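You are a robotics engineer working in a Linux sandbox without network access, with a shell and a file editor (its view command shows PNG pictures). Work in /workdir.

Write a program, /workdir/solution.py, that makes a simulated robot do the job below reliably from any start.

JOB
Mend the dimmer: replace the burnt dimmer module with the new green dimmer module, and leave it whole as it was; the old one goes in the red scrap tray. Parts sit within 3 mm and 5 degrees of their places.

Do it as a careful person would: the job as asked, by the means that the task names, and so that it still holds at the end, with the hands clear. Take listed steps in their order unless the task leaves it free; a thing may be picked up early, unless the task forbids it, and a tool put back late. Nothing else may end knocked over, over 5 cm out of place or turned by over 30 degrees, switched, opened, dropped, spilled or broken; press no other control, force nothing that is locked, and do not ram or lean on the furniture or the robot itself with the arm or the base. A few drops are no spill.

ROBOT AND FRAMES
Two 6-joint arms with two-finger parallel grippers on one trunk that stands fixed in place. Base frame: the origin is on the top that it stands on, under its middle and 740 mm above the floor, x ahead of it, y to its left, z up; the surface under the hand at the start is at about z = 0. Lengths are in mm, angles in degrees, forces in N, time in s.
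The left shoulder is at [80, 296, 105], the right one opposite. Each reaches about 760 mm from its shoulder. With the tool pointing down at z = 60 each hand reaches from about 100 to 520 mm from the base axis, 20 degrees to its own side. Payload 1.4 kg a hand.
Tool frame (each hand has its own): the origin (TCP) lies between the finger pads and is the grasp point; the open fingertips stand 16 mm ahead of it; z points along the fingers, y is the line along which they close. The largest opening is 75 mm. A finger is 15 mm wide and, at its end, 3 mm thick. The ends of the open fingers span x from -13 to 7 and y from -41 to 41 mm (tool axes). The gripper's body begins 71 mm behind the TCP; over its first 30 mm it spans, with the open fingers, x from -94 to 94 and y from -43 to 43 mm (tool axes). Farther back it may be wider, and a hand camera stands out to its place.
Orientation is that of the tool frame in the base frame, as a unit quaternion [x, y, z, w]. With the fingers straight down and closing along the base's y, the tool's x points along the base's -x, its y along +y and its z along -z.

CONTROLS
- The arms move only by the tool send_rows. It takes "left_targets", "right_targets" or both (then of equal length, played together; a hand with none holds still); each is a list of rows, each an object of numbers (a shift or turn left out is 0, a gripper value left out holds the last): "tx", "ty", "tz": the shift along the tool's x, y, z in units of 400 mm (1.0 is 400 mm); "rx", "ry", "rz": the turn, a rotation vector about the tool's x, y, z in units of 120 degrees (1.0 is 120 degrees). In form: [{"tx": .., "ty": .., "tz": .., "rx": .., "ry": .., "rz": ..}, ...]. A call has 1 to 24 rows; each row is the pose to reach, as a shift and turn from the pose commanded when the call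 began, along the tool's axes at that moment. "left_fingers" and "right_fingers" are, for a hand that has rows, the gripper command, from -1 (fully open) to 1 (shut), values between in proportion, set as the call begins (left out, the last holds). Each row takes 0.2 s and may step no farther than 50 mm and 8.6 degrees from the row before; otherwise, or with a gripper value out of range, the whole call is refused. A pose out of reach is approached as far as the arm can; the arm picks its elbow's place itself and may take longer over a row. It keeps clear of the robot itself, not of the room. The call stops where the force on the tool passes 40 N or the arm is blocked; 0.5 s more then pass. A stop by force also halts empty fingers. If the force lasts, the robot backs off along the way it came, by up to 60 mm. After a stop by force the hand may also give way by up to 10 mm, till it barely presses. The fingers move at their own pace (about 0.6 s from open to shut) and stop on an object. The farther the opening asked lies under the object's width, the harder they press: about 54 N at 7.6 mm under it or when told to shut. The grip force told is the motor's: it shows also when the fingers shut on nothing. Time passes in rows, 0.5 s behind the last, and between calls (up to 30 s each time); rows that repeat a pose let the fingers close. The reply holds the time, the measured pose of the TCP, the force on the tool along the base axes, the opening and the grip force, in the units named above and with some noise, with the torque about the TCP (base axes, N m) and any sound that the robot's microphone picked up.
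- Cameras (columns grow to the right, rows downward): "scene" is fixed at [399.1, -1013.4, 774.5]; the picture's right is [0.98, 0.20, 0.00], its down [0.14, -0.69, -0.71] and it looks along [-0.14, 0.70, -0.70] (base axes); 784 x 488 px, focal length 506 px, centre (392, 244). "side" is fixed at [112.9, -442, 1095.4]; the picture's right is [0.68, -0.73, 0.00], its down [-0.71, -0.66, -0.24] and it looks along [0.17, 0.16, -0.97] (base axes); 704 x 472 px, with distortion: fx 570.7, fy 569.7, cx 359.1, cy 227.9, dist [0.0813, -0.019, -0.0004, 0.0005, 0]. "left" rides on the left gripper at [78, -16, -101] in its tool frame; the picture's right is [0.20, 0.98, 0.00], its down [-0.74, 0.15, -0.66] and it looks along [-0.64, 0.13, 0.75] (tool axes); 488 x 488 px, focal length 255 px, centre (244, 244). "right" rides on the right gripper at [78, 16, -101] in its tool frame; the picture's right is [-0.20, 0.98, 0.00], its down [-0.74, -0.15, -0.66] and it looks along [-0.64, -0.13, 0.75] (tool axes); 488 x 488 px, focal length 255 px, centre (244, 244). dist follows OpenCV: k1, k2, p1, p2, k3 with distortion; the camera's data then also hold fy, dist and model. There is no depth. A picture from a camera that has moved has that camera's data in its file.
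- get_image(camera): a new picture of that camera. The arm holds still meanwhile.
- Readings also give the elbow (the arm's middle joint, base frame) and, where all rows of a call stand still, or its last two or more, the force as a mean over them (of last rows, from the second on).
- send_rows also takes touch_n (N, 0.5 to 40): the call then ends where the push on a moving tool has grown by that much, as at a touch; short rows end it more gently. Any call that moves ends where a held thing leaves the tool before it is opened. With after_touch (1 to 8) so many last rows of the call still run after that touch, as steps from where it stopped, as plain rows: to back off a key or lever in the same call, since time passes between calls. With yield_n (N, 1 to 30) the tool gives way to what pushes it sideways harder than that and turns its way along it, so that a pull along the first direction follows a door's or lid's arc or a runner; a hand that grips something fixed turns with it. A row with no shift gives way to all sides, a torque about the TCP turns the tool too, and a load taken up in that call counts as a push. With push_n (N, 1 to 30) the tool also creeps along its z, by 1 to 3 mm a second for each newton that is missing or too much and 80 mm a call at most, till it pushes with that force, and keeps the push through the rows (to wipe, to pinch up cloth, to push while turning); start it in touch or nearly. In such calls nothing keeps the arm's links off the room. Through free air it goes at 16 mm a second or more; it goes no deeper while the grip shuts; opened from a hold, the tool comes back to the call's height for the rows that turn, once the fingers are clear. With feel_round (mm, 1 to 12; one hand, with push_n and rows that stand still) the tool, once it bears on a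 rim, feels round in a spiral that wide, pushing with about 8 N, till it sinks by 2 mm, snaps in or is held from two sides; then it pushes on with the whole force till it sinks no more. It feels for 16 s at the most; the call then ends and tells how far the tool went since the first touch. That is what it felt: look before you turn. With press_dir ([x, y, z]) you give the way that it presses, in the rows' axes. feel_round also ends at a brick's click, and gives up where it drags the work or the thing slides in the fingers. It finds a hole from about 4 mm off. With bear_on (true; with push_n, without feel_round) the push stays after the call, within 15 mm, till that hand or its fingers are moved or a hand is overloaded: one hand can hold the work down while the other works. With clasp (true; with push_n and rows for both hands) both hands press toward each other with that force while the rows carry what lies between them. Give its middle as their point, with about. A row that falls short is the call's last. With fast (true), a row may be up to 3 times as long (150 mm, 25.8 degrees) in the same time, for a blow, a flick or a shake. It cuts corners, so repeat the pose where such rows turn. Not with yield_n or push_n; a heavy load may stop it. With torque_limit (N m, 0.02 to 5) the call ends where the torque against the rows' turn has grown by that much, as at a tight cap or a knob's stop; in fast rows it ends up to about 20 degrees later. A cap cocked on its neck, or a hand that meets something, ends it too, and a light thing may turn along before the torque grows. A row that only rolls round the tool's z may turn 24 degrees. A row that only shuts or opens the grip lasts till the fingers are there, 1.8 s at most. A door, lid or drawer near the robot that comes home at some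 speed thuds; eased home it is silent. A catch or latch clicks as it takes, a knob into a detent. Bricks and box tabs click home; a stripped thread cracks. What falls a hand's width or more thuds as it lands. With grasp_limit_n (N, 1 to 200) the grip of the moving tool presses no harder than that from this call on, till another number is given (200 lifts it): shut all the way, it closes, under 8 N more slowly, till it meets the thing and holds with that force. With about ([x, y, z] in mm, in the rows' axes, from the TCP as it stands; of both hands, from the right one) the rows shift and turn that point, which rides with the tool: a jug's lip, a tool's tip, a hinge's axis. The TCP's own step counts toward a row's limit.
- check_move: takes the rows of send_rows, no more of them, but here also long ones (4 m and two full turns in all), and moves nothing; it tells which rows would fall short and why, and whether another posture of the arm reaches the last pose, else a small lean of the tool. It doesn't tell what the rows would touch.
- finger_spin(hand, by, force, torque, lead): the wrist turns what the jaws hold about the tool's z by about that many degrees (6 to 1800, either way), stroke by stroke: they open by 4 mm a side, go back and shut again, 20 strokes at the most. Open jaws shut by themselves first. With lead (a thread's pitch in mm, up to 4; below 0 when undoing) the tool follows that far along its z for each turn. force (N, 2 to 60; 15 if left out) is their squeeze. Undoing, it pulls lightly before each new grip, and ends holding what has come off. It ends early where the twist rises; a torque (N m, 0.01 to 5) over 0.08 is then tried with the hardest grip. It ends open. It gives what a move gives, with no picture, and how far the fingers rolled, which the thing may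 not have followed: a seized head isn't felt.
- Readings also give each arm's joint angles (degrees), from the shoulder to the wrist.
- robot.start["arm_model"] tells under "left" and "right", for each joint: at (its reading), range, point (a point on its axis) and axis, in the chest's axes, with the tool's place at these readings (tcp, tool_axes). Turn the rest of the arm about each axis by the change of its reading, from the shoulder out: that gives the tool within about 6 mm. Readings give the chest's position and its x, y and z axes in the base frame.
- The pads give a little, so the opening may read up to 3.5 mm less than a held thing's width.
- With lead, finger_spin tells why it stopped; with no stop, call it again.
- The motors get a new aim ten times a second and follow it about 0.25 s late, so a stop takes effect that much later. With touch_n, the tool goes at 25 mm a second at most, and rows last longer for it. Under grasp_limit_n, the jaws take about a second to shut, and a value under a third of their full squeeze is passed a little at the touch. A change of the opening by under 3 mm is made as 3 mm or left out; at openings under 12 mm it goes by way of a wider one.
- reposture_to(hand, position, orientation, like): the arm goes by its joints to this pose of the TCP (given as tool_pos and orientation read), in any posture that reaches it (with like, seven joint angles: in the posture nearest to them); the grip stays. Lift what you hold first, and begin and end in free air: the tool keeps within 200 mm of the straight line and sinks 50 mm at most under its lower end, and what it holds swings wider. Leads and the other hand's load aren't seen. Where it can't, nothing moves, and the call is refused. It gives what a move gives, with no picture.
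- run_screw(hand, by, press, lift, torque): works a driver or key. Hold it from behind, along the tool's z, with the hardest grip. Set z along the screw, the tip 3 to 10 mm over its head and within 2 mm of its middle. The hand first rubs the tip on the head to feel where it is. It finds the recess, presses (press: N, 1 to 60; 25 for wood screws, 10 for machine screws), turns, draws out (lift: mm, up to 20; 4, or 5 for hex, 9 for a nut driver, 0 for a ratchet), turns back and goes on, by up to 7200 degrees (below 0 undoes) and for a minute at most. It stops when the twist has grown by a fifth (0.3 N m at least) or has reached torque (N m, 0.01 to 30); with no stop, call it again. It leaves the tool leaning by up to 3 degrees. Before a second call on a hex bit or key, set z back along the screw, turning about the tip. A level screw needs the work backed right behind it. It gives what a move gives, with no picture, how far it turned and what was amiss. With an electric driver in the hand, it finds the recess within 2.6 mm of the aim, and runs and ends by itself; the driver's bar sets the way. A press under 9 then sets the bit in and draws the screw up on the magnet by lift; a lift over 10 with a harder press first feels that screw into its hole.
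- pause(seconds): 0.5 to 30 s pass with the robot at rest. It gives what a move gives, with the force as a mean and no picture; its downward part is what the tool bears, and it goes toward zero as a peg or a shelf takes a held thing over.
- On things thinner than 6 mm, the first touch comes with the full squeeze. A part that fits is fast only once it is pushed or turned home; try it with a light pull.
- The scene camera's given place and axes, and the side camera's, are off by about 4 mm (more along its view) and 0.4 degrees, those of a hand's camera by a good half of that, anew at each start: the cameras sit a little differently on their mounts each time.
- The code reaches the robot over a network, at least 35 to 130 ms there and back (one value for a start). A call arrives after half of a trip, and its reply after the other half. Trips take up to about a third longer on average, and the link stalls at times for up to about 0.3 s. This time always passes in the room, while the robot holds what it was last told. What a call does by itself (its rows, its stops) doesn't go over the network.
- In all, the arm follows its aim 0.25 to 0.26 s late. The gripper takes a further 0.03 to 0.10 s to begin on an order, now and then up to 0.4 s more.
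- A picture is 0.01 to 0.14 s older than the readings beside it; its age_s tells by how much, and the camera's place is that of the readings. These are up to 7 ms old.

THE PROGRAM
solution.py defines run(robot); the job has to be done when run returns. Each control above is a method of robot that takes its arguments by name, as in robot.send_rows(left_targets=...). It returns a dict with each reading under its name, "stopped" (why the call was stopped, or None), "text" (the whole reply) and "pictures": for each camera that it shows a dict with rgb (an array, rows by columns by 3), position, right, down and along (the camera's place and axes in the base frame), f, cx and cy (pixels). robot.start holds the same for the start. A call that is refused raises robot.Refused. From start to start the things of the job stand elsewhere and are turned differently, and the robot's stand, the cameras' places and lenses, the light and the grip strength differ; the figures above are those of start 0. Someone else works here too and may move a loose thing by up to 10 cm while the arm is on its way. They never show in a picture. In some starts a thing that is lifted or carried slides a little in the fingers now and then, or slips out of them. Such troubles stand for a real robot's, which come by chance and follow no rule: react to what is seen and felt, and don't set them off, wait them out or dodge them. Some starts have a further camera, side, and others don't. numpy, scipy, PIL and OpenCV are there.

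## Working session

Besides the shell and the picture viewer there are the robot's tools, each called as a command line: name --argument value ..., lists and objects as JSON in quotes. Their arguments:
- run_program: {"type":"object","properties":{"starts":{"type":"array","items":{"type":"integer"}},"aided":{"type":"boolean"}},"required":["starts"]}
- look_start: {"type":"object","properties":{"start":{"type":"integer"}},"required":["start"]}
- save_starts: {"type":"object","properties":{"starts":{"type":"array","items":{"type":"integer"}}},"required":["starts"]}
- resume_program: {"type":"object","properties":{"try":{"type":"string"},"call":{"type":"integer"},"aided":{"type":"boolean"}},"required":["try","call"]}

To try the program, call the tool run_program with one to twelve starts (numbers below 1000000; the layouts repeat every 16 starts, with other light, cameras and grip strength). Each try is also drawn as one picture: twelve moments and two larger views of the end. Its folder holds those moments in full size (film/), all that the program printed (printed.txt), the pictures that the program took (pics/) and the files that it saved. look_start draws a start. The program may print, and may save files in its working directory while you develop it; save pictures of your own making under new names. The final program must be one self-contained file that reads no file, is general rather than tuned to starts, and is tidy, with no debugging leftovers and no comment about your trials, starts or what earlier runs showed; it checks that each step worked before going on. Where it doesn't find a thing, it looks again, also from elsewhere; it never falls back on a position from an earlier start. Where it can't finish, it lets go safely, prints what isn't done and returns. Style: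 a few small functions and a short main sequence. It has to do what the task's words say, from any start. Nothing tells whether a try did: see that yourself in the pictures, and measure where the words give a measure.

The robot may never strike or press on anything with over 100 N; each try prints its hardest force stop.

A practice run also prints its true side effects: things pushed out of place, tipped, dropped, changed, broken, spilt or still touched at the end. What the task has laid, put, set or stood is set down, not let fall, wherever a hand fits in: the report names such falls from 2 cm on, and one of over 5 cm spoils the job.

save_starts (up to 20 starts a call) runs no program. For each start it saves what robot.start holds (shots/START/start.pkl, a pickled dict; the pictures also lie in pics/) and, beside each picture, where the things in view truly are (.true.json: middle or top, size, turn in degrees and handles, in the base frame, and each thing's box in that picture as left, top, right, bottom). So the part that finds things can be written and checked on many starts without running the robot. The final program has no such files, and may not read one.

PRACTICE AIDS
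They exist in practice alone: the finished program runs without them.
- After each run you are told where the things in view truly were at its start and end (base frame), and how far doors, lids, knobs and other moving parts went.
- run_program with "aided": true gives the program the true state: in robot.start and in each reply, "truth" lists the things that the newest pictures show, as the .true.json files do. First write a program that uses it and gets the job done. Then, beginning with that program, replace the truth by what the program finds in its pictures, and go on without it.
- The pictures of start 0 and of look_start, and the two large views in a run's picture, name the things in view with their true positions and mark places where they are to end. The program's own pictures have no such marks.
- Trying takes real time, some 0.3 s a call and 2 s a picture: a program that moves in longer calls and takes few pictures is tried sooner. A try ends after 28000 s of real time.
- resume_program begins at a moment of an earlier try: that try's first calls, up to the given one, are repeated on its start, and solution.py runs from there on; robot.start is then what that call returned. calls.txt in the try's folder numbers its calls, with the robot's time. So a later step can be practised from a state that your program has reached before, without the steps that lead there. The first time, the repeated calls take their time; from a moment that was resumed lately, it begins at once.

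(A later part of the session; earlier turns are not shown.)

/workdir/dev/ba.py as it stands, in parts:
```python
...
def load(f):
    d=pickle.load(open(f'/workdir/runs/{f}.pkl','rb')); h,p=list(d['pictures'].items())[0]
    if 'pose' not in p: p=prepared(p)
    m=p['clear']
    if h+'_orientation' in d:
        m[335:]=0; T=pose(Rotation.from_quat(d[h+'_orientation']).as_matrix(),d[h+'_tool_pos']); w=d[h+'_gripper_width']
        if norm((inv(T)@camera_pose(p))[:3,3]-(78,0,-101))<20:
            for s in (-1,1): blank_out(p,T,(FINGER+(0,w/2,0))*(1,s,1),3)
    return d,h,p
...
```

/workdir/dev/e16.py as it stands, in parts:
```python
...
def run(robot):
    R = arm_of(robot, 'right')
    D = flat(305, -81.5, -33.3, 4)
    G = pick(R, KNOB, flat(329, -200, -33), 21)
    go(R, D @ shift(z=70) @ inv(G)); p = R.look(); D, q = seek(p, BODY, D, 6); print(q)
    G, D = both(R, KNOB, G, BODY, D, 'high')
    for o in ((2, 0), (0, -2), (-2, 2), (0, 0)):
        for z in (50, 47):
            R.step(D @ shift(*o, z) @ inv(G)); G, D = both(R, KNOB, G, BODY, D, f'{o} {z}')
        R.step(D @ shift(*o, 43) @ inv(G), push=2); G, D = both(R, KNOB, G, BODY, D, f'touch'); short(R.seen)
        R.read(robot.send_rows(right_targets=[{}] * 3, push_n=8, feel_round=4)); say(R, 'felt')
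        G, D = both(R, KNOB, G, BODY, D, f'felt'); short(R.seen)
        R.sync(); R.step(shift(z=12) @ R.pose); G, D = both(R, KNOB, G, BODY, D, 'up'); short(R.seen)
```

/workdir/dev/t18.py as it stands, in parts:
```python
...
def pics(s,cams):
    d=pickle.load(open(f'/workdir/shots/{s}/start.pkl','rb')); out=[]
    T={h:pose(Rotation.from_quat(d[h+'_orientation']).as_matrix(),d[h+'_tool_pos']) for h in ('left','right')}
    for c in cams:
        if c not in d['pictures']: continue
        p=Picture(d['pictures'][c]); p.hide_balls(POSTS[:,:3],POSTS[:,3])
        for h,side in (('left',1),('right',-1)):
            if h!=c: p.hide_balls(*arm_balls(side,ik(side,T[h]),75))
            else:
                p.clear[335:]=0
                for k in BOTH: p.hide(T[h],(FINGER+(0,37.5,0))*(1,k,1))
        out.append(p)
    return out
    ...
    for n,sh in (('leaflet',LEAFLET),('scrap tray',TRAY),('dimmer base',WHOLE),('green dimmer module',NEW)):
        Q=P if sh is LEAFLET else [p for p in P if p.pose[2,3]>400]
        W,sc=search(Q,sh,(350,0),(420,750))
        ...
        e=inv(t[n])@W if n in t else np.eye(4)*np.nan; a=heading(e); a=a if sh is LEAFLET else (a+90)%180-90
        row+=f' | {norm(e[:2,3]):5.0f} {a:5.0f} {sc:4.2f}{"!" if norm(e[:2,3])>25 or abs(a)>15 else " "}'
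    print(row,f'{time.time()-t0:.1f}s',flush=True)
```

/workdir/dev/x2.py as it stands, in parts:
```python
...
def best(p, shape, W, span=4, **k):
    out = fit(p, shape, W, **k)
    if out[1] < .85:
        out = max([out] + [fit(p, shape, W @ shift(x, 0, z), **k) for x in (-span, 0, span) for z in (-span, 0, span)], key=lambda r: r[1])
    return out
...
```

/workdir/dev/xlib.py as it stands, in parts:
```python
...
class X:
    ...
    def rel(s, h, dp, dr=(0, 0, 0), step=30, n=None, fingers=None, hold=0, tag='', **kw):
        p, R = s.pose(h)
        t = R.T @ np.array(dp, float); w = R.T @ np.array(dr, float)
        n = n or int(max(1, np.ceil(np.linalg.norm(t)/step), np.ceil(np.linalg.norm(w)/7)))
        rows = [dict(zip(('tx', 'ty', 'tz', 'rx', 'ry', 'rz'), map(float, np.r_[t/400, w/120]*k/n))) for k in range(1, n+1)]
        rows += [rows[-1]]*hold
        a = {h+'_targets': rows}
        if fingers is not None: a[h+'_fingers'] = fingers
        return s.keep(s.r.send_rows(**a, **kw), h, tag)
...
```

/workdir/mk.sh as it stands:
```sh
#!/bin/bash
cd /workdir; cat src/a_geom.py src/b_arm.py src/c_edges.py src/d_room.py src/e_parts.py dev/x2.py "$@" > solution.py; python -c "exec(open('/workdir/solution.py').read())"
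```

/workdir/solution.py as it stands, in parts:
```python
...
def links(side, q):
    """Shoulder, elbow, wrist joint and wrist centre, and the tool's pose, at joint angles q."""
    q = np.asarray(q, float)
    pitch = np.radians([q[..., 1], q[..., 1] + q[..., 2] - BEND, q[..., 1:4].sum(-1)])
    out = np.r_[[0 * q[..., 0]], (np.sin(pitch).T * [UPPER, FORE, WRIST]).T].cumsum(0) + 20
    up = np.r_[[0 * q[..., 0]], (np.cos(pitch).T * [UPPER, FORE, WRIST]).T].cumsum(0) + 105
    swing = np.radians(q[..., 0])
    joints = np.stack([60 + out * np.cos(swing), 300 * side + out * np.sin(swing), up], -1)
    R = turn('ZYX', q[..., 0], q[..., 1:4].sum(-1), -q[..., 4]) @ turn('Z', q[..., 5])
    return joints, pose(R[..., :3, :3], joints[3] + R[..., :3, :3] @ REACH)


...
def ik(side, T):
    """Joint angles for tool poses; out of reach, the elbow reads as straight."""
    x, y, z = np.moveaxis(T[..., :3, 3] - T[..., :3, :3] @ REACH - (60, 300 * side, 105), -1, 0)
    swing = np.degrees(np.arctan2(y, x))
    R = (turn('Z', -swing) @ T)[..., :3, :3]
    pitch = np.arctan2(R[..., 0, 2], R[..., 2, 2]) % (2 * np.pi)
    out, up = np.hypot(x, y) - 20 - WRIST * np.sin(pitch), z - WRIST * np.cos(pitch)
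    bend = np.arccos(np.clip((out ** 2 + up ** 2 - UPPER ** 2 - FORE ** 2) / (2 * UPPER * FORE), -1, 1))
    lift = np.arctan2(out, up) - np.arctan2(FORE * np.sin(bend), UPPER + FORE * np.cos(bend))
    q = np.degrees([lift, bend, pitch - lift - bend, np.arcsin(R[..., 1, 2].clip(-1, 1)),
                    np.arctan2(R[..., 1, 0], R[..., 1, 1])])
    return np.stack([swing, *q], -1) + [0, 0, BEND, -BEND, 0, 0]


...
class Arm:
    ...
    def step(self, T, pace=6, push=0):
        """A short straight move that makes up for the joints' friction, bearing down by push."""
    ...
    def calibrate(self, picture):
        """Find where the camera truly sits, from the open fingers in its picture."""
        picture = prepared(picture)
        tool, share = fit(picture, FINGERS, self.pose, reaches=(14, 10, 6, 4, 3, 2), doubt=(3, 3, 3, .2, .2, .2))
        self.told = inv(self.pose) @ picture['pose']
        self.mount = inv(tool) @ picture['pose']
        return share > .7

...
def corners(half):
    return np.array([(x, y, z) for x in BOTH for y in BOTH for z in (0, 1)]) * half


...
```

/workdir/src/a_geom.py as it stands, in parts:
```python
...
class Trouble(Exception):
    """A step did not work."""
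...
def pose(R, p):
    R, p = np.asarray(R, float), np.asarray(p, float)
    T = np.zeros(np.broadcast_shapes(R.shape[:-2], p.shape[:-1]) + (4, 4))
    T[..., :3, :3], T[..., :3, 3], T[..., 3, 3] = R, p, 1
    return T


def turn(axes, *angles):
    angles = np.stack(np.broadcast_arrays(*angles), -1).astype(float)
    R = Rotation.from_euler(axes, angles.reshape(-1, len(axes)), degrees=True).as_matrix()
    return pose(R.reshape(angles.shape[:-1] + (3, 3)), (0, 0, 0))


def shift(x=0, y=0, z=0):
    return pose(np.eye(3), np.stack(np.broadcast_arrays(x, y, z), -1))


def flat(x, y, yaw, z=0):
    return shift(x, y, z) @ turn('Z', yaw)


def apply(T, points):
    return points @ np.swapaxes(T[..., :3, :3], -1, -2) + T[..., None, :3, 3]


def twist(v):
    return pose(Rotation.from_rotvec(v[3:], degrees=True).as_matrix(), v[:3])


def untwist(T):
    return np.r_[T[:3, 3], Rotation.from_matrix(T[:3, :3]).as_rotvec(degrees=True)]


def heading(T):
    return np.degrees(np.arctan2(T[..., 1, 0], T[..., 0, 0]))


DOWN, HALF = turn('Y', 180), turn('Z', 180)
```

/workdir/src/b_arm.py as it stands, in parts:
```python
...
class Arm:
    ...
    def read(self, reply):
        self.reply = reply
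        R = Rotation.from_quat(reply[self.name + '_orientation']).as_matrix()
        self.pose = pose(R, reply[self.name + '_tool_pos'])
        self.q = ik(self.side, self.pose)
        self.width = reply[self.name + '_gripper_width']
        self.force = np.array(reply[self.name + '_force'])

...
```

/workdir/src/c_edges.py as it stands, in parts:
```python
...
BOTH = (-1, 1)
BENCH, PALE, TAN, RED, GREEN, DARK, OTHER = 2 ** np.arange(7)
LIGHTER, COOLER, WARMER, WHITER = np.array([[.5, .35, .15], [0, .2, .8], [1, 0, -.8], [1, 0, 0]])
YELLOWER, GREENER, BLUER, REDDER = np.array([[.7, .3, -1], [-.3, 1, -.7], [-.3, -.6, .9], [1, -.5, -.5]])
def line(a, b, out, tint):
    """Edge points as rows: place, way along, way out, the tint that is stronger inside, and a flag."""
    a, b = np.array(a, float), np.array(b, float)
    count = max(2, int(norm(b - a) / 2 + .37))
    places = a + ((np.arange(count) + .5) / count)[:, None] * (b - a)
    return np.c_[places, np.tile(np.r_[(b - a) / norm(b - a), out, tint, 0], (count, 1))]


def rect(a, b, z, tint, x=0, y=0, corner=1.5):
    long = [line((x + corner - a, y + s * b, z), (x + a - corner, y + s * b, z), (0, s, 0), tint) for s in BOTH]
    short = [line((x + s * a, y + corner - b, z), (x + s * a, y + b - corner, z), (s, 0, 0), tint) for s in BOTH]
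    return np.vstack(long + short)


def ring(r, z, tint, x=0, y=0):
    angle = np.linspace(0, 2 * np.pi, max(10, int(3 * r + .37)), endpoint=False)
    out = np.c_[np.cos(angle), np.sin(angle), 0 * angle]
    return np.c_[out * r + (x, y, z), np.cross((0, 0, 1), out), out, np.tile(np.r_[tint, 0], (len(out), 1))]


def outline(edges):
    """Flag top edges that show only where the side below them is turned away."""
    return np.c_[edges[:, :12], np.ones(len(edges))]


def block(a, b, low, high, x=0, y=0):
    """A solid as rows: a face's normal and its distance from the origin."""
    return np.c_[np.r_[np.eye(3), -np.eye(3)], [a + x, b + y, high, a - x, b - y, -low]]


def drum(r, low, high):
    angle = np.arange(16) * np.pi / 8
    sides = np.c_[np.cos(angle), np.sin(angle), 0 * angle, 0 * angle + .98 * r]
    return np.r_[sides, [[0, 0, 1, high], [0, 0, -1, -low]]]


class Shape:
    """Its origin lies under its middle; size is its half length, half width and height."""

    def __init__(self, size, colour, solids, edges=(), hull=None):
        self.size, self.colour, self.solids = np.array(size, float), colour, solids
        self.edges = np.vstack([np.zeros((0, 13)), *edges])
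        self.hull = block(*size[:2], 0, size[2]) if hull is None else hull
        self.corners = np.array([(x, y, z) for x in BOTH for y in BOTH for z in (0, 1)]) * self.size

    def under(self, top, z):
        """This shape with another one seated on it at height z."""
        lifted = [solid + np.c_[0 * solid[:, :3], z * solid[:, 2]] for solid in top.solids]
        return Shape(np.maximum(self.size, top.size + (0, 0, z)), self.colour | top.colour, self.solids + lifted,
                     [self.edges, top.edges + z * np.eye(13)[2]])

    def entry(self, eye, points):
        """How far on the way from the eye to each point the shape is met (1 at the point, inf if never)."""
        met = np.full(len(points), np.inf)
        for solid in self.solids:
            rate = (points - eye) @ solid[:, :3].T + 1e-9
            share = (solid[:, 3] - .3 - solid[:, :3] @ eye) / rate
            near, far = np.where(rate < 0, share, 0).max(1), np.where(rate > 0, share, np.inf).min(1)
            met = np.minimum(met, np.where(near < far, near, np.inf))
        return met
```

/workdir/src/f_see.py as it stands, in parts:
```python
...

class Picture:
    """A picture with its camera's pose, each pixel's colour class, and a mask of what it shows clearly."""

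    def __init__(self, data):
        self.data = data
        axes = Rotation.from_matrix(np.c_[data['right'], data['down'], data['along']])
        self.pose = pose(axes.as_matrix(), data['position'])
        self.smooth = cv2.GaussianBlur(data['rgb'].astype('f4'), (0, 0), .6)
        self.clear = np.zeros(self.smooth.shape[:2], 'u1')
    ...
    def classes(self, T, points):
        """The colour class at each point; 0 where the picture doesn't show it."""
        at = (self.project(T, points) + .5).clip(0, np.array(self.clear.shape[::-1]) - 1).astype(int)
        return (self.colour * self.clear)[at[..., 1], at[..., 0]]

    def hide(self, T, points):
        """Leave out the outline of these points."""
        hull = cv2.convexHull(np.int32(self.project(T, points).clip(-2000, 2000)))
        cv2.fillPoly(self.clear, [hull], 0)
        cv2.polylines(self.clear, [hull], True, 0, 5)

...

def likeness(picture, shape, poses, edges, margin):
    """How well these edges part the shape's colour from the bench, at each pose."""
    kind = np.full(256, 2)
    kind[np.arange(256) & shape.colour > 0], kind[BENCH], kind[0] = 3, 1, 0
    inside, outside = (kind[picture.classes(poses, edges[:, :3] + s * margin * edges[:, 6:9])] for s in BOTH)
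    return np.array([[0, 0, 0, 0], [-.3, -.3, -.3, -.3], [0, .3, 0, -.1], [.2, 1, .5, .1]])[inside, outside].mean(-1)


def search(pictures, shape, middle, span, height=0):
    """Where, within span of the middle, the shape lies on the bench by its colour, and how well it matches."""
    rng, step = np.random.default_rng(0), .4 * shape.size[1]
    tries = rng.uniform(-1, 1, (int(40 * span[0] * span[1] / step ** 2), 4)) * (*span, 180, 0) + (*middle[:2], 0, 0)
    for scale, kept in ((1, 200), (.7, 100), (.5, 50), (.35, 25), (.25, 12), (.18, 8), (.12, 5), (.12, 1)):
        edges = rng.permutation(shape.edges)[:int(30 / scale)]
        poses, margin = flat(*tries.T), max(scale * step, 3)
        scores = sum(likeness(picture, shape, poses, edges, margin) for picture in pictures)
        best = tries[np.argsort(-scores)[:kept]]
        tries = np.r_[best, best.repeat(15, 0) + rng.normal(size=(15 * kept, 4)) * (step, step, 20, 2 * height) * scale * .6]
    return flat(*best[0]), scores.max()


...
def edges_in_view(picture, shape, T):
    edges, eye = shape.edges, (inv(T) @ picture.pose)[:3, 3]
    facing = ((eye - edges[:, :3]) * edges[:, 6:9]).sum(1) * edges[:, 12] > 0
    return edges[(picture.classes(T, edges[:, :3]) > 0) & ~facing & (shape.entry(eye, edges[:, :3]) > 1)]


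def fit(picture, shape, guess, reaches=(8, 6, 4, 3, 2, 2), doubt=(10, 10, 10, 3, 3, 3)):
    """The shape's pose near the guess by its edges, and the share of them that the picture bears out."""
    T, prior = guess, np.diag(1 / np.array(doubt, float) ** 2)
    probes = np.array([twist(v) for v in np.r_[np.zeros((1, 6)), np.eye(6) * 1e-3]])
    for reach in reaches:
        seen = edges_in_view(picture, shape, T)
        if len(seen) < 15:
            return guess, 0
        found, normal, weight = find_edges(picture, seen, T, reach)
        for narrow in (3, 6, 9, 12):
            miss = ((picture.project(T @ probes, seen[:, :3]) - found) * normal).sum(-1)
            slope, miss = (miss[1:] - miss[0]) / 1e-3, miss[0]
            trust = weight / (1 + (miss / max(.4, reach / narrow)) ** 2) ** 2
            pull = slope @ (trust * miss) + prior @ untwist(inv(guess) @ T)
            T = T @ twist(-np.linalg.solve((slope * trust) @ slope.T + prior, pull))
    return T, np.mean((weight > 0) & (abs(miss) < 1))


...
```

```bash
cd /workdir; python dev/t18.py scene,left,right | cut -c1-26 > /tmp/a.txt & python dev/t18.py scene,side > /tmp/b.txt; wait; paste /tmp/a.txt /tmp/b.txt; python - <<'EOF'
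import pickle,glob
for s in range(32):
    d=pickle.load(open(f'/workdir/shots/{s}/start.pkl','rb')); print(s,'side' in d['pictures'],end='; ')
EOF
```

```text
    0 |     8     0 0.45  	    0 |     9     1 0.70  |     6     0 0.66  |     4     2 0.69  |    12     0 0.39  3.3s
    1 |     3     0 0.41  	    1 |     4     0 0.58  |     1     0 0.52  |     2     0 0.77  |     8     2 0.54  3.0s
    2 |    13     1 0.31  	    2 |     9     1 0.62  |     2     0 0.53  |     9    -3 0.30  |    29     4 0.20! 2.9s
    3 |     5    -1 0.43  	    3 |     1    -0 0.71  |     2    -0 0.74  |     3     0 0.68  |    10     0 0.42  3.0s
    4 |    11     0 0.52  	    4 |     6     1 0.59  |     5     1 0.62  |     2     0 0.52  |     8     0 0.32  3.3s
    5 |     8    -0 0.41  	    5 |     8     0 0.53  |     3     3 0.34  |    15     0 0.65  |   354   -82 0.37! 3.0s
    6 |    28    -2 0.25! 	    6 |     8     0 0.51  |     5     1 0.60  |     8    -0 0.66  |     6   -85 0.34! 3.3s
    7 |     3    -1 0.37  	    7 |     2    -0 0.38  |     6    -1 0.82  |     2     0 0.80  |    13    -0 0.40  3.3s
    8 |    15     0 0.42  	    8 |    16     0 0.73  |     4     0 0.78  |     9     0 0.56  |    13     3 0.22  3.1s
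    9 |    13     1 0.52  	    9 |     2    -0 0.54  |     6     0 0.63  |    17    -0 0.73  |    25    -1 0.31  3.3s
   10 |     3     1 0.47  	   10 |     1    -0 0.62  |     4     1 0.76  |     5    -3 0.64  |    15   -24 0.27! 3.2s
   11 |     4     0 0.44  	   11 |     7    -0 0.72  |     3     0 0.80  |     5     2 0.57  |    17     0 0.33  3.1s
   12 |     2  -177 0.23! 	   12 |     6     1 0.82  |    15    -1 0.58  |    10     1 0.67  |    16     4 0.53  3.3s
   13 |    30     4 0.21! 	   13 |     5    -0 0.51  |     9     1 0.57  |    14    -1 0.36  |     6   -72 0.24! 3.1s
   14 |    12   179 0.39! 	   14 |     6    -1 0.51  |     2     1 0.44  |     8    -1 0.70  |    15    -2 0.48  3.5s
   15 |     7     0 0.36  	   15 |     4    -0 0.77  |     3    -0 0.92  |     3    -1 0.66  |     9     4 0.63  3.1s
   16 |     7    -0 0.31  	   16 |     8    -0 0.82  |     5     1 0.43  |     9    -2 0.51  |    15    -2 0.27  3.3s
   17 |     5   180 0.34! 	   17 |     5     1 0.63  |     4    -0 0.56  |     5    -1 0.80  |     8     0 0.51  3.1s
   18 |     0     0 0.42  	   18 |     3     0 0.78  |     3    -0 0.56  |     2    -0 0.44  |     8    -0 0.51  3.1s
   19 |    13    -1 0.28  	   19 |     7    -0 0.74  |     1     0 0.46  |     6    -2 0.65  |     8     1 0.24  3.2s
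   20 |    13     1 0.41  	   20 |    13     1 0.53  |     8     1 0.54  |     0    -0 0.46  |     7    -1 0.22  3.0s
   21 |     3    -0 0.44  	   21 |     8     0 0.73  |    10    -1 0.63  |    11    -1 0.68  |    20     1 0.45  3.2s
   22 |    10    -0 0.31  	   22 |     4     0 0.55  |     5     1 0.51  |     4    -2 0.62  |     8    -5 0.48  3.1s
   23 |     8     0 0.40  	   23 |    13     0 0.42  |     7    -0 0.64  |     6     1 0.57  |     9    -7 0.44  3.2s
   24 |     9     0 0.19  	   24 |     7     0 0.42  |     6     0 0.57  |     7    -0 0.57  |     3    -0 0.37  3.0s
   25 |     6     1 0.58  	   25 |     6     1 0.54  |     3     0 0.66  |     5     1 0.85  |     5     2 0.39  3.3s
   26 |     7    -0 0.38  	   26 |     7     0 0.42  |     2     1 0.52  |     5    -1 0.50  |     8    -1 0.38  3.1s
   27 |    12    -2 0.34  	   27 |     7    -0 0.70  |     8    -0 0.60  |     6    -2 0.51  |    19    -1 0.26  3.2s
   28 |    19     1 0.44  	   28 |     5     1 0.79  |     6     1 0.61  |     5     1 0.65  |     6     3 0.58  2.9s
   29 |    31     0 0.40! 	   29 |    32    -1 0.46! |     4     0 0.44  |    23     1 0.39  |    28    12 0.24! 3.0s
   30 |     9    -0 0.57  	   30 |    14    -0 0.49  |     8     0 0.64  |     9     2 0.62  |     5    -4 0.52  3.1s
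   31 |    10    -1 0.35  	   31 |     3    -1 0.58  |     5    -1 0.67  |     5    -3 0.58  |     6     0 0.45  2.9s
 1000 |     1    -0 0.44  	 1000 |     2    -0 0.77  |     3     0 0.73  |     5     0 0.75  |     5   -72 0.17! 3.1s
 2001 |     5     1 0.39  	 2001 |     8     1 0.62  |     3    -1 0.49  |     3    -2 0.76  |    10     0 0.49  2.9s
 3002 |    17     1 0.43  	 3002 |     7     1 0.48  |     9     1 0.56  |     8    -1 0.66  |    12     4 0.35  3.0s
 4003 |     6    -0 0.38  	 4003 |     4    -0 0.73  |     2    -0 0.63  |     4     0 0.73  |    15    -2 0.45  2.9s
0 True; 1 True; 2 True; 3 True; 4 True; 5 True; 6 True; 7 True; 8 True; 9 True; 10 True; 11 True; 12 True; 13 True; 14 True; 15 True; 16 True; 17 True; 18 True; 19 True; 20 True; 21 True; 22 True; 23 True; 24 True; 25 True; 26 True; 27 True; 28 True; 29 True; 30 True; 31 True; 
```

```bash
cd /workdir; python - <<'EOF'
s=open('src/c_edges.py').read()
s=s.replace('''    """Its origin lies under its middle; size is its half length, half width and height."""

    def __init__(self, size, colour, solids, edges=(), hull=None):
        self.size, self.colour, self.solids = np.array(size, float), colour, solids
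        self.edges = np.vstack([np.zeros((0, 13)), *edges])
''','''    """The origin lies under its middle; size is half length, half width and height; marks are inner edges."""

    def __init__(self, size, colour, solids, rim, marks=(), hull=None):
        self.size, self.colour, self.solids = np.array(size, float), colour, solids
        self.rim, self.marks = np.vstack(rim), np.vstack([np.zeros((0, 13)), *marks])
''')
s=s.replace('''        return Shape(np.maximum(self.size, top.size + (0, 0, z)), self.colour | top.colour, self.solids + lifted,
                     [self.edges, top.edges + z * np.eye(13)[2]])''','''        rim, marks = top.rim + z * np.eye(13)[2], top.marks + z * np.eye(13)[2]
        edges = ([self.rim, rim], [self.marks, marks]) if top.colour == self.colour else ([self.rim], [self.marks, rim, marks])
        return Shape(np.maximum(self.size, top.size + (0, 0, z)), self.colour, self.solids + lifted, *edges)''')
open('src/c_edges.py','w').write(s)
s=open('src/f_see.py').read()
s=s.replace("edges, eye = shape.edges, (inv(T)","edges, eye = np.r_[shape.rim, shape.marks], (inv(T)")
s=s.replace("rng.permutation(shape.edges)","rng.permutation(shape.rim)")
s=s.replace("scores = sum(likeness(picture, shape, poses, edges, margin) for picture in pictures)","scores = norm([likeness(picture, shape, poses, edges, margin).clip(0) for picture in pictures], axis=0)")
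s=s.replace('''        tries = np.r_[best, best.repeat(15, 0) + rng.normal(size=(15 * kept, 4)) * (step, step, 20, 2 * height) * scale * .6]
''','''        near = best.repeat(15, 0) + rng.normal(size=(15 * kept, 4)) * (.6 * step, .6 * step, 12, height) * scale
        tries = np.vstack([best + (0, 0, yaw, 0) for yaw in (0, 90, 180)] + [near])
''')
open('src/f_see.py','w').write(s)
EOF
cat > src/e_parts.py <<'EOF'


FLOOR, EAR, RIM, KNOB_SEAT, SHAFT = 4, 8, 12, 34, 43
PLATE = Shape((73, 29.5, EAR), PALE, [block(73, 29.5, 0, 7.5)],
              [outline(rect(73, 29.5, 7.5, LIGHTER, corner=8)), rect(73, 29.5, .3, WARMER, corner=8)],
              [ring(2.1, 7.8, -LIGHTER, 63 * s) for s in BOTH])
BASE = Shape((73, 29.5, RIM), PALE, PLATE.solids + [block(49.8, 26.8, EAR, 11.5)], [PLATE.rim],
             [PLATE.marks, rect(29.3, 19.3, RIM, -LIGHTER), *(ring(3.8, RIM, -LIGHTER, 39 * s) for s in BOTH)])
BOARD = [block(29, 19, 0, 18.1), drum(7.45, 18, 23.6), drum(2.9, 23, 38.5),
         *(block(4.25, 12.85, 18, 23.8, 22 * s) for s in BOTH), *(block(7.8, 2.85, 18, 22, 0, 13.9 * s) for s in BOTH)]
POT = [outline(ring(7.45, 23.6, WHITER)), outline(ring(2.7, 38.7, WHITER))]
FITTINGS = [edges for s in BOTH for edges in (
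    outline(rect(4.25, 12.85, 23.8, BLUER, 22 * s, 0, 1)), rect(4.25, 12.85, 18.1, BLUER, 22 * s, 0, 1),
    rect(7.8, 2.85, 18.1, -GREENER, 0, 13.9 * s, 1), *(ring(2.6, 24.2, WHITER, 22 * s, 7 * t) for t in BOTH))]
OLD = Shape((29, 19, 39), DARK, BOARD, [outline(rect(29.1, 19.05, 18.1, -COOLER)), rect(29, 19, 1.6, -COOLER)], POT)
NEW = Shape((29, 19, 39), GREEN, BOARD, [outline(rect(29.1, 19.05, 18.1, GREENER)), rect(29.1, 19.05, 17, GREENER)],
            POT + FITTINGS + [rect(29, 19, 1.6, -COOLER)])
LID = Shape((52.5, 29.5, 25), PALE, [block(52.5, 29.5, 0, 23.9)], [outline(rect(52.5, 29.5, 23.9, LIGHTER))],
            [ring(4.2, 25, -LIGHTER), *(line((x * s, -13, 25), (x * s, 13, 25), (out * s, 0, 0), -LIGHTER)
                                        for s in BOTH for x, out in ((29.2, -1), (44.6, 1)))])
COVER = Shape(LID.size, PALE, LID.solids, [LID.rim, rect(52.5, 29.5, 0, WARMER)], [LID.marks])
KNOB = Shape((16, 16, 18), TAN, [drum(15.5, 0, 15)], [outline(ring(15.7, 16, YELLOWER)), ring(15.7, 0, YELLOWER)])
COVERED = PLATE.under(LID, EAR)
WHOLE = COVERED.under(KNOB, KNOB_SEAT)
TRAY = Shape((65, 50, 30), RED, [block(65, 50, 0, 29)],
             [outline(rect(65, 50, 29, REDDER, corner=8)), rect(65, 50, 1, REDDER, corner=8)])
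LEAFLET = Shape((210, 97, 265), PALE, [],
                [line((-210, y, z), (210, y, z), (0, .454 * s, .891 * s), LIGHTER) for y, z, s in ((-97, 0, -1), (37, 265, 1))]
                + [line((210 * s, -97, 0), (210 * s, y, z), (s, 0, 0), LIGHTER) for s in BOTH for y, z in ((37, 265), (97, 0))],
                hull=np.r_[block(210, 97, 0, 265), [[0, -.891, .454, 86]]])
FINGER = np.array([(7, 0, 16), (7, 2, 16), (8, 26, -60), (-70, 0, -60)], float)
FINGERS = Shape((0, 0, 0), DARK, [],
                [line(np.multiply(a, (1, s, 1)), np.multiply(b, (1, s, 1)), (0, out * s, 0), -COOLER) for s in BOTH
                 for a, b, out in (((-7.4, 36.45, 8), (-37.55, 38.25, -25), -1), ((7.55, 39.15, 13), (7.45, 42.2, -3), 1),
                                   ((7.7, 42.3, -10), (7.6, 54.85, -40), 1))])
EOF
sed -i 's/if p.pose\[2,3\]>400\]/if 1]/; s/norm(e\[:2,3\])>25 or abs(a)>15/norm(e[:2,3])>35 or abs(a)>20/' dev/t18.py
python dev/t18.py scene > /tmp/a.txt & python dev/t18.py scene,left,right | cut -c6- > /tmp/b.txt; wait; paste /tmp/a.txt /tmp/b.txt
```

```text
    0 |    10     1 0.42  |     6     0 0.33  |     5     0 0.44  |     5     1 0.56  1.5s	 |    11     0 0.43  |     5    -0 0.32  |     6     1 0.44  |     6     3 0.55  3.8s
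    1 |    14     0 0.26  |     4    -0 0.22  |     8     1 0.61  |     6    -0 0.76  1.4s	 |     6     0 0.31  |     5    -1 0.22  |     7     0 0.61  |     6     0 0.76  3.6s
    2 |    13     1 0.33  |    15    -0 0.38  |    16    -1 0.39  |   580   -61 0.43! 1.2s	 |    13     2 0.32  |    15     3 0.50  |    16    -1 0.38  |   580   -62 0.43! 3.6s
    3 |     1    -1 0.45  |     7    -0 0.37  |     3    -2 0.20  |     7    -2 0.51  1.3s	 |     6    -1 0.45  |     7     0 0.37  |     4    -1 0.20  |    14    -5 0.77  3.5s
    4 |     9     0 0.46  |    10    -0 0.39  |     7     0 0.33  |     7     1 0.75  1.5s	 |     9     1 0.47  |    10    -0 0.39  |     9    -1 0.33  |     8     1 0.75  3.6s
    5 |     6     0 0.37  |    18     3 0.19  |    15    -1 0.41  |    16     0 0.57  1.1s	 |     7     0 0.38  |    18     2 0.19  |    14    -0 0.41  |    16    -2 0.56  3.6s
    6 |    16     0 0.36  |    12     0 0.38  |    12    -0 0.39  |   389    62 0.47! 1.3s	 |    17     2 0.35  |     8     6 0.41  |    12     0 0.38  |     7     4 0.77  3.9s
    7 |   151    96 0.14! |     6    -1 0.58  |     7    -1 0.44  |    14     1 0.44  1.2s	 |     6     2 0.28  |     6    -0 0.59  |     8    -2 0.43  |    14    -1 0.44  3.5s
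    8 |    15     1 0.41  |     9    -0 0.34  |     9    -0 0.34  |     9     1 0.36  1.2s	 |    15     0 0.42  |     8     1 0.35  |     6    -1 0.54  |     7     1 0.71  3.7s
    9 |    16     1 0.42  |    14    -1 0.43  |    16     1 0.76  |    26    -0 0.61  1.3s	 |    16     0 0.42  |    14    -1 0.43  |    15     1 0.78  |    26     0 0.60  3.8s
   10 |     6     1 0.33  |     5     0 0.42  |     6    -0 0.43  |     9    -0 0.50  1.2s	 |     7     2 0.34  |     5    -1 0.51  |     7    -0 0.43  |     9    -1 0.51  3.8s
   11 |     5    -0 0.41  |     3     1 0.45  |     4    -1 0.25  |     7    -3 0.56  1.3s	 |     7     0 0.42  |     2    -1 0.44  |     9    -1 0.67  |    10    -2 0.63  3.6s
   12 |    84    -1 0.19! |    16    -0 0.45  |    12    -1 0.36  |    13     1 0.70  1.3s	 |    11    -1 0.27  |    13    -1 0.42  |    13    -1 0.35  |    12    -1 0.70  3.6s
   13 |    24    -1 0.25  |    14     1 0.41  |    14    -1 0.28  |    23    -4 0.46  1.3s	 |    26    -1 0.26  |    13    -0 0.41  |     6    -4 0.58  |    24    -5 0.46  3.8s
   14 |    12    -0 0.30  |    13    -0 0.30  |    10    -1 0.80  |     7     0 0.71  1.3s	 |    12    -0 0.32  |    12    -0 0.31  |     9    -0 0.81  |     8     1 0.71  4.1s
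   15 |     2    -1 0.39  |     3    -1 0.54  |     4     0 0.39  |     1     1 0.44  1.3s	 |     4    -1 0.39  |     4    -1 0.55  |     5    -1 0.53  |     1     2 0.44  4.0s
   16 |     6     0 0.36  |    18     4 0.17  |    22     1 0.34  |   191    61 0.18! 1.3s	 |     7     0 0.36  |    16     2 0.17  |    21    -0 0.34  |   191    58 0.18! 3.9s
   17 |     8    -0 0.25  |     4    -3 0.23  |     9    -1 0.59  |     1     1 0.62  1.2s	 |     6     1 0.31  |     4    -3 0.23  |     8    -0 0.59  |     1     1 0.62  3.8s
   18 |     2     1 0.38  |     7    -0 0.21  |     5     4 0.22  |     2     0 0.54  1.5s	 |     3     1 0.38  |     7     2 0.53  |     4     3 0.22  |     2     0 0.54  3.9s
   19 |     3    -3 0.28  |   451   -32 0.07! |     6    -1 0.27  |   158   -75 0.16! 1.3s	 |     2    -3 0.28  |   377   -73 0.05! |     7    -1 0.27  |    15    -6 0.78  3.9s
   20 |   540   -96 0.29! |    19     0 0.44  |    21     1 0.35  |    24     6 0.46  1.2s	 |   490    -7 0.22! |    19     0 0.43  |   380    58 0.41! |    24     5 0.45  3.9s
   21 |    10     1 0.33  |     6    -1 0.50  |     8     1 0.37  |    15     0 0.55  1.3s	 |    10     0 0.36  |     9    -0 0.51  |     7     2 0.37  |    14     1 0.55  3.7s
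   22 |    72   178 0.24! |    13    -0 0.34  |     9    -2 0.37  |     7     2 0.55  1.3s	 |     7    -4 0.19  |    11     8 0.44  |     8    -1 0.37  |     7     3 0.76  3.4s
   23 |    10     0 0.22  |     6    -1 0.45  |    11     0 0.39  |     5     2 0.41  1.2s	 |     9     0 0.29  |     6    -1 0.45  |    10    -0 0.39  |     5     2 0.42  3.6s
   24 |   473     2 0.17! |    13     5 0.15  |     7     0 0.40  |    17   -88 0.25! 1.3s	 |     6     3 0.18  |     8    -2 0.14  |     7    -1 0.61  |     6    -1 0.76  3.6s
   25 |     6     1 0.47  |     3    -1 0.39  |     4     1 0.73  |     5     2 0.46  1.2s	 |     7     0 0.48  |     2    -1 0.40  |     5     1 0.73  |     4    -2 0.46  3.4s
   26 |    16    -0 0.28  |     8     1 0.31  |    16    -1 0.37  |    11     6 0.44  1.3s	 |    14    -0 0.28  |     3    -1 0.42  |    16    -1 0.38  |    11     6 0.44  3.7s
   27 |    12     0 0.35  |    19    -2 0.41  |    15    -3 0.33  |    15    -2 0.57  1.3s	 |    14     1 0.35  |    19    -1 0.40  |    14    -2 0.67  |    12    -3 0.62  3.7s
   28 |    20     1 0.42  |    16   -90 0.33! |     7     1 0.42  |   424   -37 0.44! 1.2s	 |    19     0 0.42  |     5    -2 0.48  |     7     0 0.42  |   424   -39 0.45! 3.7s
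   29 |    31     0 0.41  |    44    -1 0.20! |    32    -0 0.37  |    23    -1 0.52  1.3s	 |    31     1 0.40  |    45     0 0.19! |     8    -4 0.48  |    23    -2 0.53  3.6s
   30 |    12    -0 0.43  |    14    -0 0.37  |     8     1 0.62  |    10    -0 0.79  1.3s	 |    12     0 0.44  |    14    -0 0.38  |     8     1 0.61  |     9    -1 0.79  3.8s
   31 |    14    -0 0.34  |    12    -0 0.50  |    11     1 0.38  |    12     2 0.40  1.2s	 |    13    -1 0.36  |    12    -0 0.50  |    10    -1 0.40  |    12     1 0.40  3.8s
 1000 |     1    -0 0.34  |     6    -0 0.24  |     4    -1 0.43  |    11     2 0.24  1.2s	 |     3    -0 0.35  |     5    -0 0.25  |     2    -1 0.52  |     6     1 0.74  3.7s
 2001 |    21     0 0.30  |     8     1 0.20  |     9    -0 0.68  |     1    -0 0.65  1.3s	 |     7     1 0.31  |     7     0 0.20  |     9    -0 0.68  |     1    -1 0.64  3.5s
 3002 |    18     1 0.34  |    11     1 0.31  |    16    -1 0.31  |    11    -2 0.52  1.3s	 |    21     1 0.34  |     8    -2 0.42  |    16    -1 0.31  |    11    -3 0.52  3.6s
 4003 |     6     0 0.44  |    10    -2 0.25  |     5     0 0.24  |    10     0 0.59  1.2s	 |     6    -0 0.43  |    10    -1 0.24  |     4     0 0.24  |    14    -4 0.77  3.5s
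```

```bash
cd /workdir; python - <<'EOF'
s=open('src/f_see.py').read()
a=s.index('def likeness('); b=s.index('def search')
s=s[:a]+'''def likeness(picture, shape, poses, edges, margin):
    """How well these edges part the shape's colour from the bench, at each pose."""
    kind = np.full(256, 2)
    kind[shape.colour], kind[BENCH], kind[0] = 3, 1, 0
    inside, outside = (kind[picture.classes(poses, edges[:, :3] + s * margin * edges[:, 6:9])] for s in BOTH)
    score = PAIRS[inside, outside].mean(-1)
    if shape.colour != PALE:
        score -= (picture.classes(poses, edges[:12, :3] + 2 * shape.size[1] * edges[:12, 6:9]) == shape.colour).mean(-1)
    return score


'''+s[b:]
s=s.replace('''class Picture:''','''# The worth of an edge by what lies inside (rows) and outside it: not shown, bench, something else, the shape's colour.
PAIRS = np.array([[0, 0, 0, 0], [-.3, -.3, -.3, -.3], [0, .3, 0, -.1], [.2, 1, .5, .1]])


class Picture:''')
s=s.replace('''    tries = rng.uniform(-1, 1, (int(40 * span[0] * span[1] / step ** 2), 4)) * (*span, 180, 0) + (*middle[:2], 0, 0)
''','''    count = min(int(12 * span[0] * span[1] * shape.size[0] / step ** 3), 150000)
    tries = rng.uniform(-1, 1, (count, 4)) * (*span, 180, 0) + (*middle[:2], 0, 0)
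''')
s=s.replace("    return T, np.mean((weight > 0) & (abs(miss) < 1))","    return T, np.sum((weight > 0) & (abs(miss) < 1)) / max(len(seen), min(40, len(shape.rim) / 3))")
open('src/f_see.py','w').write(s)
s=open('src/c_edges.py').read()
s=s.replace("BENCH, PALE, TAN, RED, GREEN, DARK, OTHER = 2 ** np.arange(7)","BENCH, PALE, TAN, RED, GREEN, DARK, OTHER = range(1, 8)")
open('src/c_edges.py','w').write(s)
s=open('src/f_see.py').read().replace("np.full(256, 2)","np.full(8, 2)"); open('src/f_see.py','w').write(s)
s=open('src/a_geom.py').read()
s=s.replace('''def turn(axes, *angles):
    angles = np.stack(np.broadcast_arrays(*angles), -1).astype(float)
    R = Rotation.from_euler(axes, angles.reshape(-1, len(axes)), degrees=True).as_matrix()
    return pose(R.reshape(angles.shape[:-1] + (3, 3)), (0, 0, 0))
''','''def turn(axis, angle):
    angle, (i, j) = np.radians(angle), {'x': (1, 2), 'y': (2, 0), 'z': (0, 1)}[axis]
    T = np.tile(np.eye(4), np.shape(angle) + (1, 1))
    T[..., i, i], T[..., i, j], T[..., j, i], T[..., j, j] = np.cos(angle), -np.sin(angle), np.sin(angle), np.cos(angle)
    return T
''').replace("turn('Z'","turn('z'").replace("turn('Y'","turn('y'")
s=s.replace('''DOWN, HALF''','''def level(T):
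    return flat(T[0, 3], T[1, 3], heading(T))


DOWN, HALF''')
open('src/a_geom.py','w').write(s)
EOF
cat > src/b_arm.py <<'EOF'


# ---------------------------------------------------------------- the arms

UPPER, FORE, WRIST, BEND = 264, 252.25, 74, 13.76
REACH = np.array([44, 0, 166.3])
LIMITS = np.array([[-150, 150], [-88, 118], [15, 175], [-88, 88], [-88, 88], [-118, 118]])
STIFFNESS = np.array([80, 80, 80, 10, 10, 10.])    # N m a radian
STICTION = np.array([.22, .75, .7, .65, .72, .45])    # degrees by which a turning joint trails its aim


def links(side, q):
    """Shoulder, elbow, wrist joint and wrist centre, and the tool's pose, at joint angles q."""
    swing, lift, bend, pitch, sway, roll = np.moveaxis(np.asarray(q, float), -1, 0)
    slopes = np.radians([lift, lift + bend - BEND, lift + bend + pitch])
    out = np.r_[[0 * swing], (np.sin(slopes).T * [UPPER, FORE, WRIST]).T].cumsum(0) + 20
    up = np.r_[[0 * swing], (np.cos(slopes).T * [UPPER, FORE, WRIST]).T].cumsum(0) + 105
    joints = np.stack([60 + out * np.cos(np.radians(swing)), 300 * side + out * np.sin(np.radians(swing)), up], -1)
    R = (turn('z', swing) @ turn('y', lift + bend + pitch) @ turn('x', -sway) @ turn('z', roll))[..., :3, :3]
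    return joints, pose(R, joints[3] + R @ REACH)


def fk(side, q):
    return links(side, q)[1]


def ik(side, T):
    """Joint angles for tool poses; out of reach, the elbow reads as straight."""
    x, y, z = np.moveaxis(T[..., :3, 3] - T[..., :3, :3] @ REACH - (60, 300 * side, 105), -1, 0)
    swing = np.degrees(np.arctan2(y, x))
    R = turn('z', -swing) @ T
    pitch = np.arctan2(R[..., 0, 2], R[..., 2, 2]) % (2 * np.pi)
    out, up = np.hypot(x, y) - 20 - WRIST * np.sin(pitch), z - WRIST * np.cos(pitch)
    bend = np.arccos(np.clip((out ** 2 + up ** 2 - UPPER ** 2 - FORE ** 2) / (2 * UPPER * FORE), -1, 1))
    lift = np.arctan2(out, up) - np.arctan2(FORE * np.sin(bend), UPPER + FORE * np.cos(bend))
    sway, roll = np.arcsin(R[..., 1, 2].clip(-1, 1)), np.arctan2(R[..., 1, 0], R[..., 1, 1])
    return np.stack([swing, *np.degrees([lift, bend, pitch - lift - bend, sway, roll])], -1) + [0, 0, BEND, -BEND, 0, 0]


def slack(q):
    """Degrees left to the nearest joint limit."""
    return np.minimum(q - LIMITS[:, 0], LIMITS[:, 1] - q).min(-1)


def jacobian(side, q):
    T = fk(side, q + np.r_[np.zeros((1, 6)), np.eye(6) * 1e-3])
    spin = Rotation.from_matrix(T[1:, :3, :3] @ T[0, :3, :3].T).as_rotvec()
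    return np.c_[(T[1:, :3, 3] - T[0, :3, 3]) / 1000, spin].T / np.radians(1e-3)


def hand_balls(side, opening):
    """The gripper and its camera as balls (x, y, z, radius) in the tool's frame, the fingers first."""
    finger = [(-3, 1, 11, 6), (-8, 2, -5, 11), (-8, 5, -25, 13), (-28, 5, -25, 13),
              (-8, 10, -50, 17), (-38, 10, -50, 17), (-70, 10, -55, 17)]
    half = [(x, y + opening / 2, z, r) for x, y, z, r in finger]
    half += [(x, max(28, opening / 2 + 14), -78, 20) for x in (-12, -44, -76)]
    return np.array([(x, y * s, z, r) for x, y, z, r in half for s in (-1, 1)] + [(-44, 0, z, 34) for z in (-90, -125, -160)]
                    + [(84, -16 * side, -106, 20), (50, -11 * side, -112, 10), (20, -7 * side, -118, 10)])


class Arm:
    """All places are in the frame of this arm's own readings, which its camera shares."""

    def __init__(self, robot, name):
        self.robot, self.name, self.side = robot, name, 1 if name == 'left' else -1
        self.load, self.held, self.heard, self.skew = None, None, '', np.eye(4)
        self.read(robot.start)
        self.read(robot.reposture_to(hand=name, position=self.pose[:3, 3].tolist(),
                                     orientation=Rotation.from_matrix(self.pose[:3, :3]).as_quat().tolist()))
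        self.aim = self.commanded = self.start
        self.goal, self.drag = ik(self.side, self.aim), np.zeros(6)

    def read(self, reply):
        self.pose = pose(Rotation.from_quat(reply[self.name + '_orientation']).as_matrix(), reply[self.name + '_tool_pos'])
        self.q, self.width = ik(self.side, self.pose), reply[self.name + '_gripper_width']
        self.wrench = np.r_[reply[self.name + '_force'], reply[self.name + '_torque']]
        self.heard += ''.join(line for line in reply['text'].split('\n') if line.startswith('heard'))

    def balls(self, q, opening):
        """Centres and radii of balls that fill the hand, its load and the limbs, at joint angles q."""
        (shoulder, elbow, wrist, centre), tool = links(self.side, q)
        hand = hand_balls(self.side, opening)
        if self.load:
            points = apply(self.held, np.r_[self.load.shape.corners[::2], self.load.shape.rim[::20, :3]])
            hand = np.r_[hand, np.c_[points, np.zeros(len(points))]]
        limbs = [shoulder + (elbow - shoulder) * t for t in np.linspace(.3, 1, 5)]
        limbs += [elbow + (wrist - elbow) * t for t in np.linspace(.2, 1, 5)]
        limbs += [centre - 62 * (turn('z', q[..., 0]) @ turn('y', q[..., 1:4].sum(-1)))[..., :3, 0]]
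        centres = np.concatenate([apply(tool, hand[:, :3]), np.stack(limbs, -2)], -2)
        return apply(self.skew, centres), np.r_[hand[:, 3], [42] * 10, 35]

    def send(self, rows, **options):
        """Command these joint angles, one set a row."""
        for start in range(0, len(rows), 24):
            way = fk(self.side, rows[start:start + 24])
            steps = [untwist(T) / np.repeat([400, 120], 3) for T in inv(self.aim) @ way]
            targets = [dict(zip(('tx', 'ty', 'tz', 'rx', 'ry', 'rz'), step.tolist())) for step in steps]
            reply = self.robot.send_rows(**{self.name + '_targets': targets}, **options)
            self.read(reply)
            self.aim = way[-1]
            if reply['stopped']:
                self.aim, self.goal, self.drag = self.pose, self.q, np.zeros(6)
                raise Trouble(f"the {self.name} arm was stopped: {reply['stopped']}")

    def run(self, way, pace=32):
        """Go through these joint angles at pace mm a row, leading each joint by its friction."""
        if slack(np.array(way)).min() < -1.5:
            raise Trouble(f'the {self.name} arm cannot reach there')
        rows = []
        for q in way:
            T = fk(self.side, np.linspace(self.goal, q, 9))
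            steps = np.abs([untwist(U) for U in inv(T[:-1]) @ T[1:]])
            count = 8 * max(norm(steps[:, :3], axis=1).max() / pace, norm(steps[:, 3:], axis=1).max() / min(pace, 5.5))
            for goal in np.linspace(self.goal, q, int(count) + 2)[1:]:
                self.goal, self.drag = goal, (self.drag + 10 * (goal - self.goal)).clip(-STICTION, STICTION)
                rows.append(self.goal + self.drag)
        self.send(rows + rows[-1:] * 2)

    def glide(self, *poses, pace=8):
        """Move by straight lines from where the tool is through these poses."""
        way = []
        for start, end in zip((self.pose, *poses), poses):
            v = untwist(inv(start) @ end)
            way += [start @ twist(v * t) for t in np.linspace(0, 1, int(norm(v) / 15) + 2)[1:]]
        self.run(ik(self.side, np.array(way)) + self.goal - self.q, pace)

    def settle(self, T):
        """Come down to T with each joint turning the same way every time, which repeats closely."""
        high, near, low = ik(self.side, shift(z=(18, 6, 0)) @ T)
        back = np.where(low > near - .005, 1, -1) * (1, 2, 2, 2, 2, 2)
        start = ik(self.side, shift(z=max(0, T[2, 3] + 12 - self.pose[2, 3])) @ self.pose)
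        self.run(np.array([start, high - back, near, low]) + self.goal - self.q, 5)

    def press(self, force, point):
        """Press straight down through this point."""
        wanted = np.r_[0, 0, force, np.cross(point - self.pose[:3, 3], (0, 0, force)) / 1000]
        self.run([self.goal - np.degrees(jacobian(self.side, self.q).T @ (wanted - self.wrench) / STIFFNESS)], 6)

    def relax(self):
        self.run([self.q], 6)

    def grip(self, opening):
        self.send([self.goal + self.drag] * 5, **{self.name + '_fingers': float(1 - 2 * opening / 75)})

    def calibrate(self, picture):
        """Find where the camera truly sits, from the open fingers in its picture."""
        tool, share = fit(picture, FINGERS, self.pose, (14, 10, 6, 4, 3, 2), (3, 3, 3, .2, .2, .2))
        self.told = inv(self.pose) @ picture.pose
        self.mount = inv(tool) @ picture.pose if share > .6 else self.told
        return share > .6

    def look(self):
        picture = Picture(self.robot.get_image(camera=self.name)['pictures'][self.name])
        self.pose = picture.pose @ inv(self.told)
        self.q, picture.pose = ik(self.side, self.pose), self.pose @ self.mount
        picture.clear[335:] = 0
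        for s in BOTH:
            picture.hide(self.pose, (FINGER + (0, self.width / 2, 0)) * (1, s, 1))
        return picture
EOF
python - <<'EOF'
s=open('/workdir/src/b_arm.py').read()
s=s.replace('''        self.read(robot.reposture_to(hand=name, position=self.pose[:3, 3].tolist(),
                                     orientation=Rotation.from_matrix(self.pose[:3, :3]).as_quat().tolist()))
        self.aim = self.commanded = self.start
        self.goal, self.drag = ik(self.side, self.aim), np.zeros(6)
''','''        self.aim, self.goal, self.drag = self.pose, self.q, np.zeros(6)
        self.read(robot.reposture_to(hand=name, position=self.aim[:3, 3].tolist(),
                                     orientation=Rotation.from_matrix(self.aim[:3, :3]).as_quat().tolist()))
''')
open('/workdir/src/b_arm.py','w').write(s)
EOF
python - <<'EOF'
import pickle
for s in range(16):
    d=pickle.load(open(f'/workdir/shots/{s}/start.pkl','rb')); print(s,d['left_tool_pos'],d['left_joint angles'],d['right_tool_pos'],d['right_joint angles'], 'text' in d)
EOF
```

```text
0 [301.1, 241.8, 117.4] [11.2, 3.7, 0.0, 102.5, 73.4, 89.3, 11.0] [189.9, -629.4, 117.6] [-62.0, 21.8, 0.0, 80.1, 77.5, 90.3, -61.8] True
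1 [397.0, 294.3, 115.6] [0.6, 25.1, 0.0, 76.2, 79.5, 89.3, 0.6] [397.8, -294.3, 121.0] [0.5, 26.0, 0.0, 73.7, 81.6, 89.2, 0.6] True
2 [397.8, 294.7, 119.1] [0.5, 25.2, 0.0, 75.1, 80.2, 89.3, 0.6] [387.4, -220.5, 124.7] [11.9, 25.1, 0.0, 74.0, 81.7, 89.5, 11.7] True
3 [389.1, 220.3, 116.0] [11.8, 24.7, 0.0, 76.5, 79.0, 89.3, 11.6] [399.6, -295.0, 120.9] [0.5, 26.1, 0.0, 73.6, 81.3, 89.5, 0.9] True
4 [397.9, 295.7, 115.9] [0.4, 25.1, 0.0, 76.0, 79.4, 89.5, 0.8] [398.0, -294.8, 121.0] [0.5, 25.9, 0.0, 73.8, 81.4, 89.4, 0.7] True
5 [396.6, 294.4, 115.3] [0.5, 25.0, 0.0, 76.4, 79.3, 89.3, 0.7] [398.7, -294.9, 120.5] [0.5, 26.1, 0.0, 73.6, 81.4, 89.5, 0.7] True
6 [397.8, 295.3, 115.6] [0.5, 24.9, 0.0, 76.3, 79.1, 89.6, 0.6] [397.8, -295.2, 120.2] [0.5, 26.1, 0.0, 73.8, 81.5, 89.3, 0.1] True
7 [397.3, 295.1, 116.2] [0.5, 25.1, 0.0, 76.0, 79.5, 89.6, 0.7] [388.4, -219.9, 121.7] [11.9, 25.7, 0.0, 74.0, 81.6, 89.3, 11.6] True
8 [385.1, 220.6, 139.0] [11.9, 25.4, 0.0, 70.4, 85.5, 89.3, 11.7] [394.5, -295.2, 124.6] [0.5, 26.0, 0.0, 73.0, 83.0, 89.4, 0.6] True
9 [397.7, 294.0, 116.5] [0.6, 25.1, 0.0, 75.9, 79.5, 89.3, 0.6] [397.4, -293.9, 122.0] [0.6, 26.0, 0.0, 73.5, 81.8, 89.2, 0.5] True
10 [398.1, 294.3, 122.0] [0.6, 25.3, 0.0, 74.4, 80.9, 89.3, 0.7] [394.6, -295.1, 127.8] [0.5, 25.9, 0.0, 72.4, 83.6, 89.3, 0.5] True
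11 [305.7, 301.4, 128.2] [0.0, 4.2, 0.0, 99.7, 76.6, 90.5, 0.4] [399.2, -295.0, 123.4] [0.5, 25.4, 0.0, 73.8, 81.1, 89.5, 0.7] True
12 [398.8, 294.4, 115.4] [0.5, 25.1, 0.0, 76.1, 79.0, 89.3, 0.6] [398.8, -294.9, 121.0] [0.5, 26.1, 0.0, 73.6, 81.5, 89.4, 0.7] True
13 [397.6, 294.9, 116.2] [0.5, 25.1, 0.0, 75.9, 79.5, 89.4, 0.6] [398.0, -295.3, 121.4] [0.4, 26.1, 0.0, 73.5, 81.8, 89.4, 0.7] True
14 [398.0, 294.4, 115.9] [0.5, 25.1, 0.0, 76.1, 79.3, 89.2, 0.5] [398.3, -295.1, 121.1] [0.4, 26.0, 0.0, 73.7, 81.5, 89.4, 0.7] True
15 [306.1, 295.3, 127.5] [0.6, 4.1, 0.0, 99.8, 76.3, 89.4, 0.7] [399.6, -294.9, 121.0] [0.5, 26.0, 0.0, 73.6, 81.3, 89.5, 0.8] True
```

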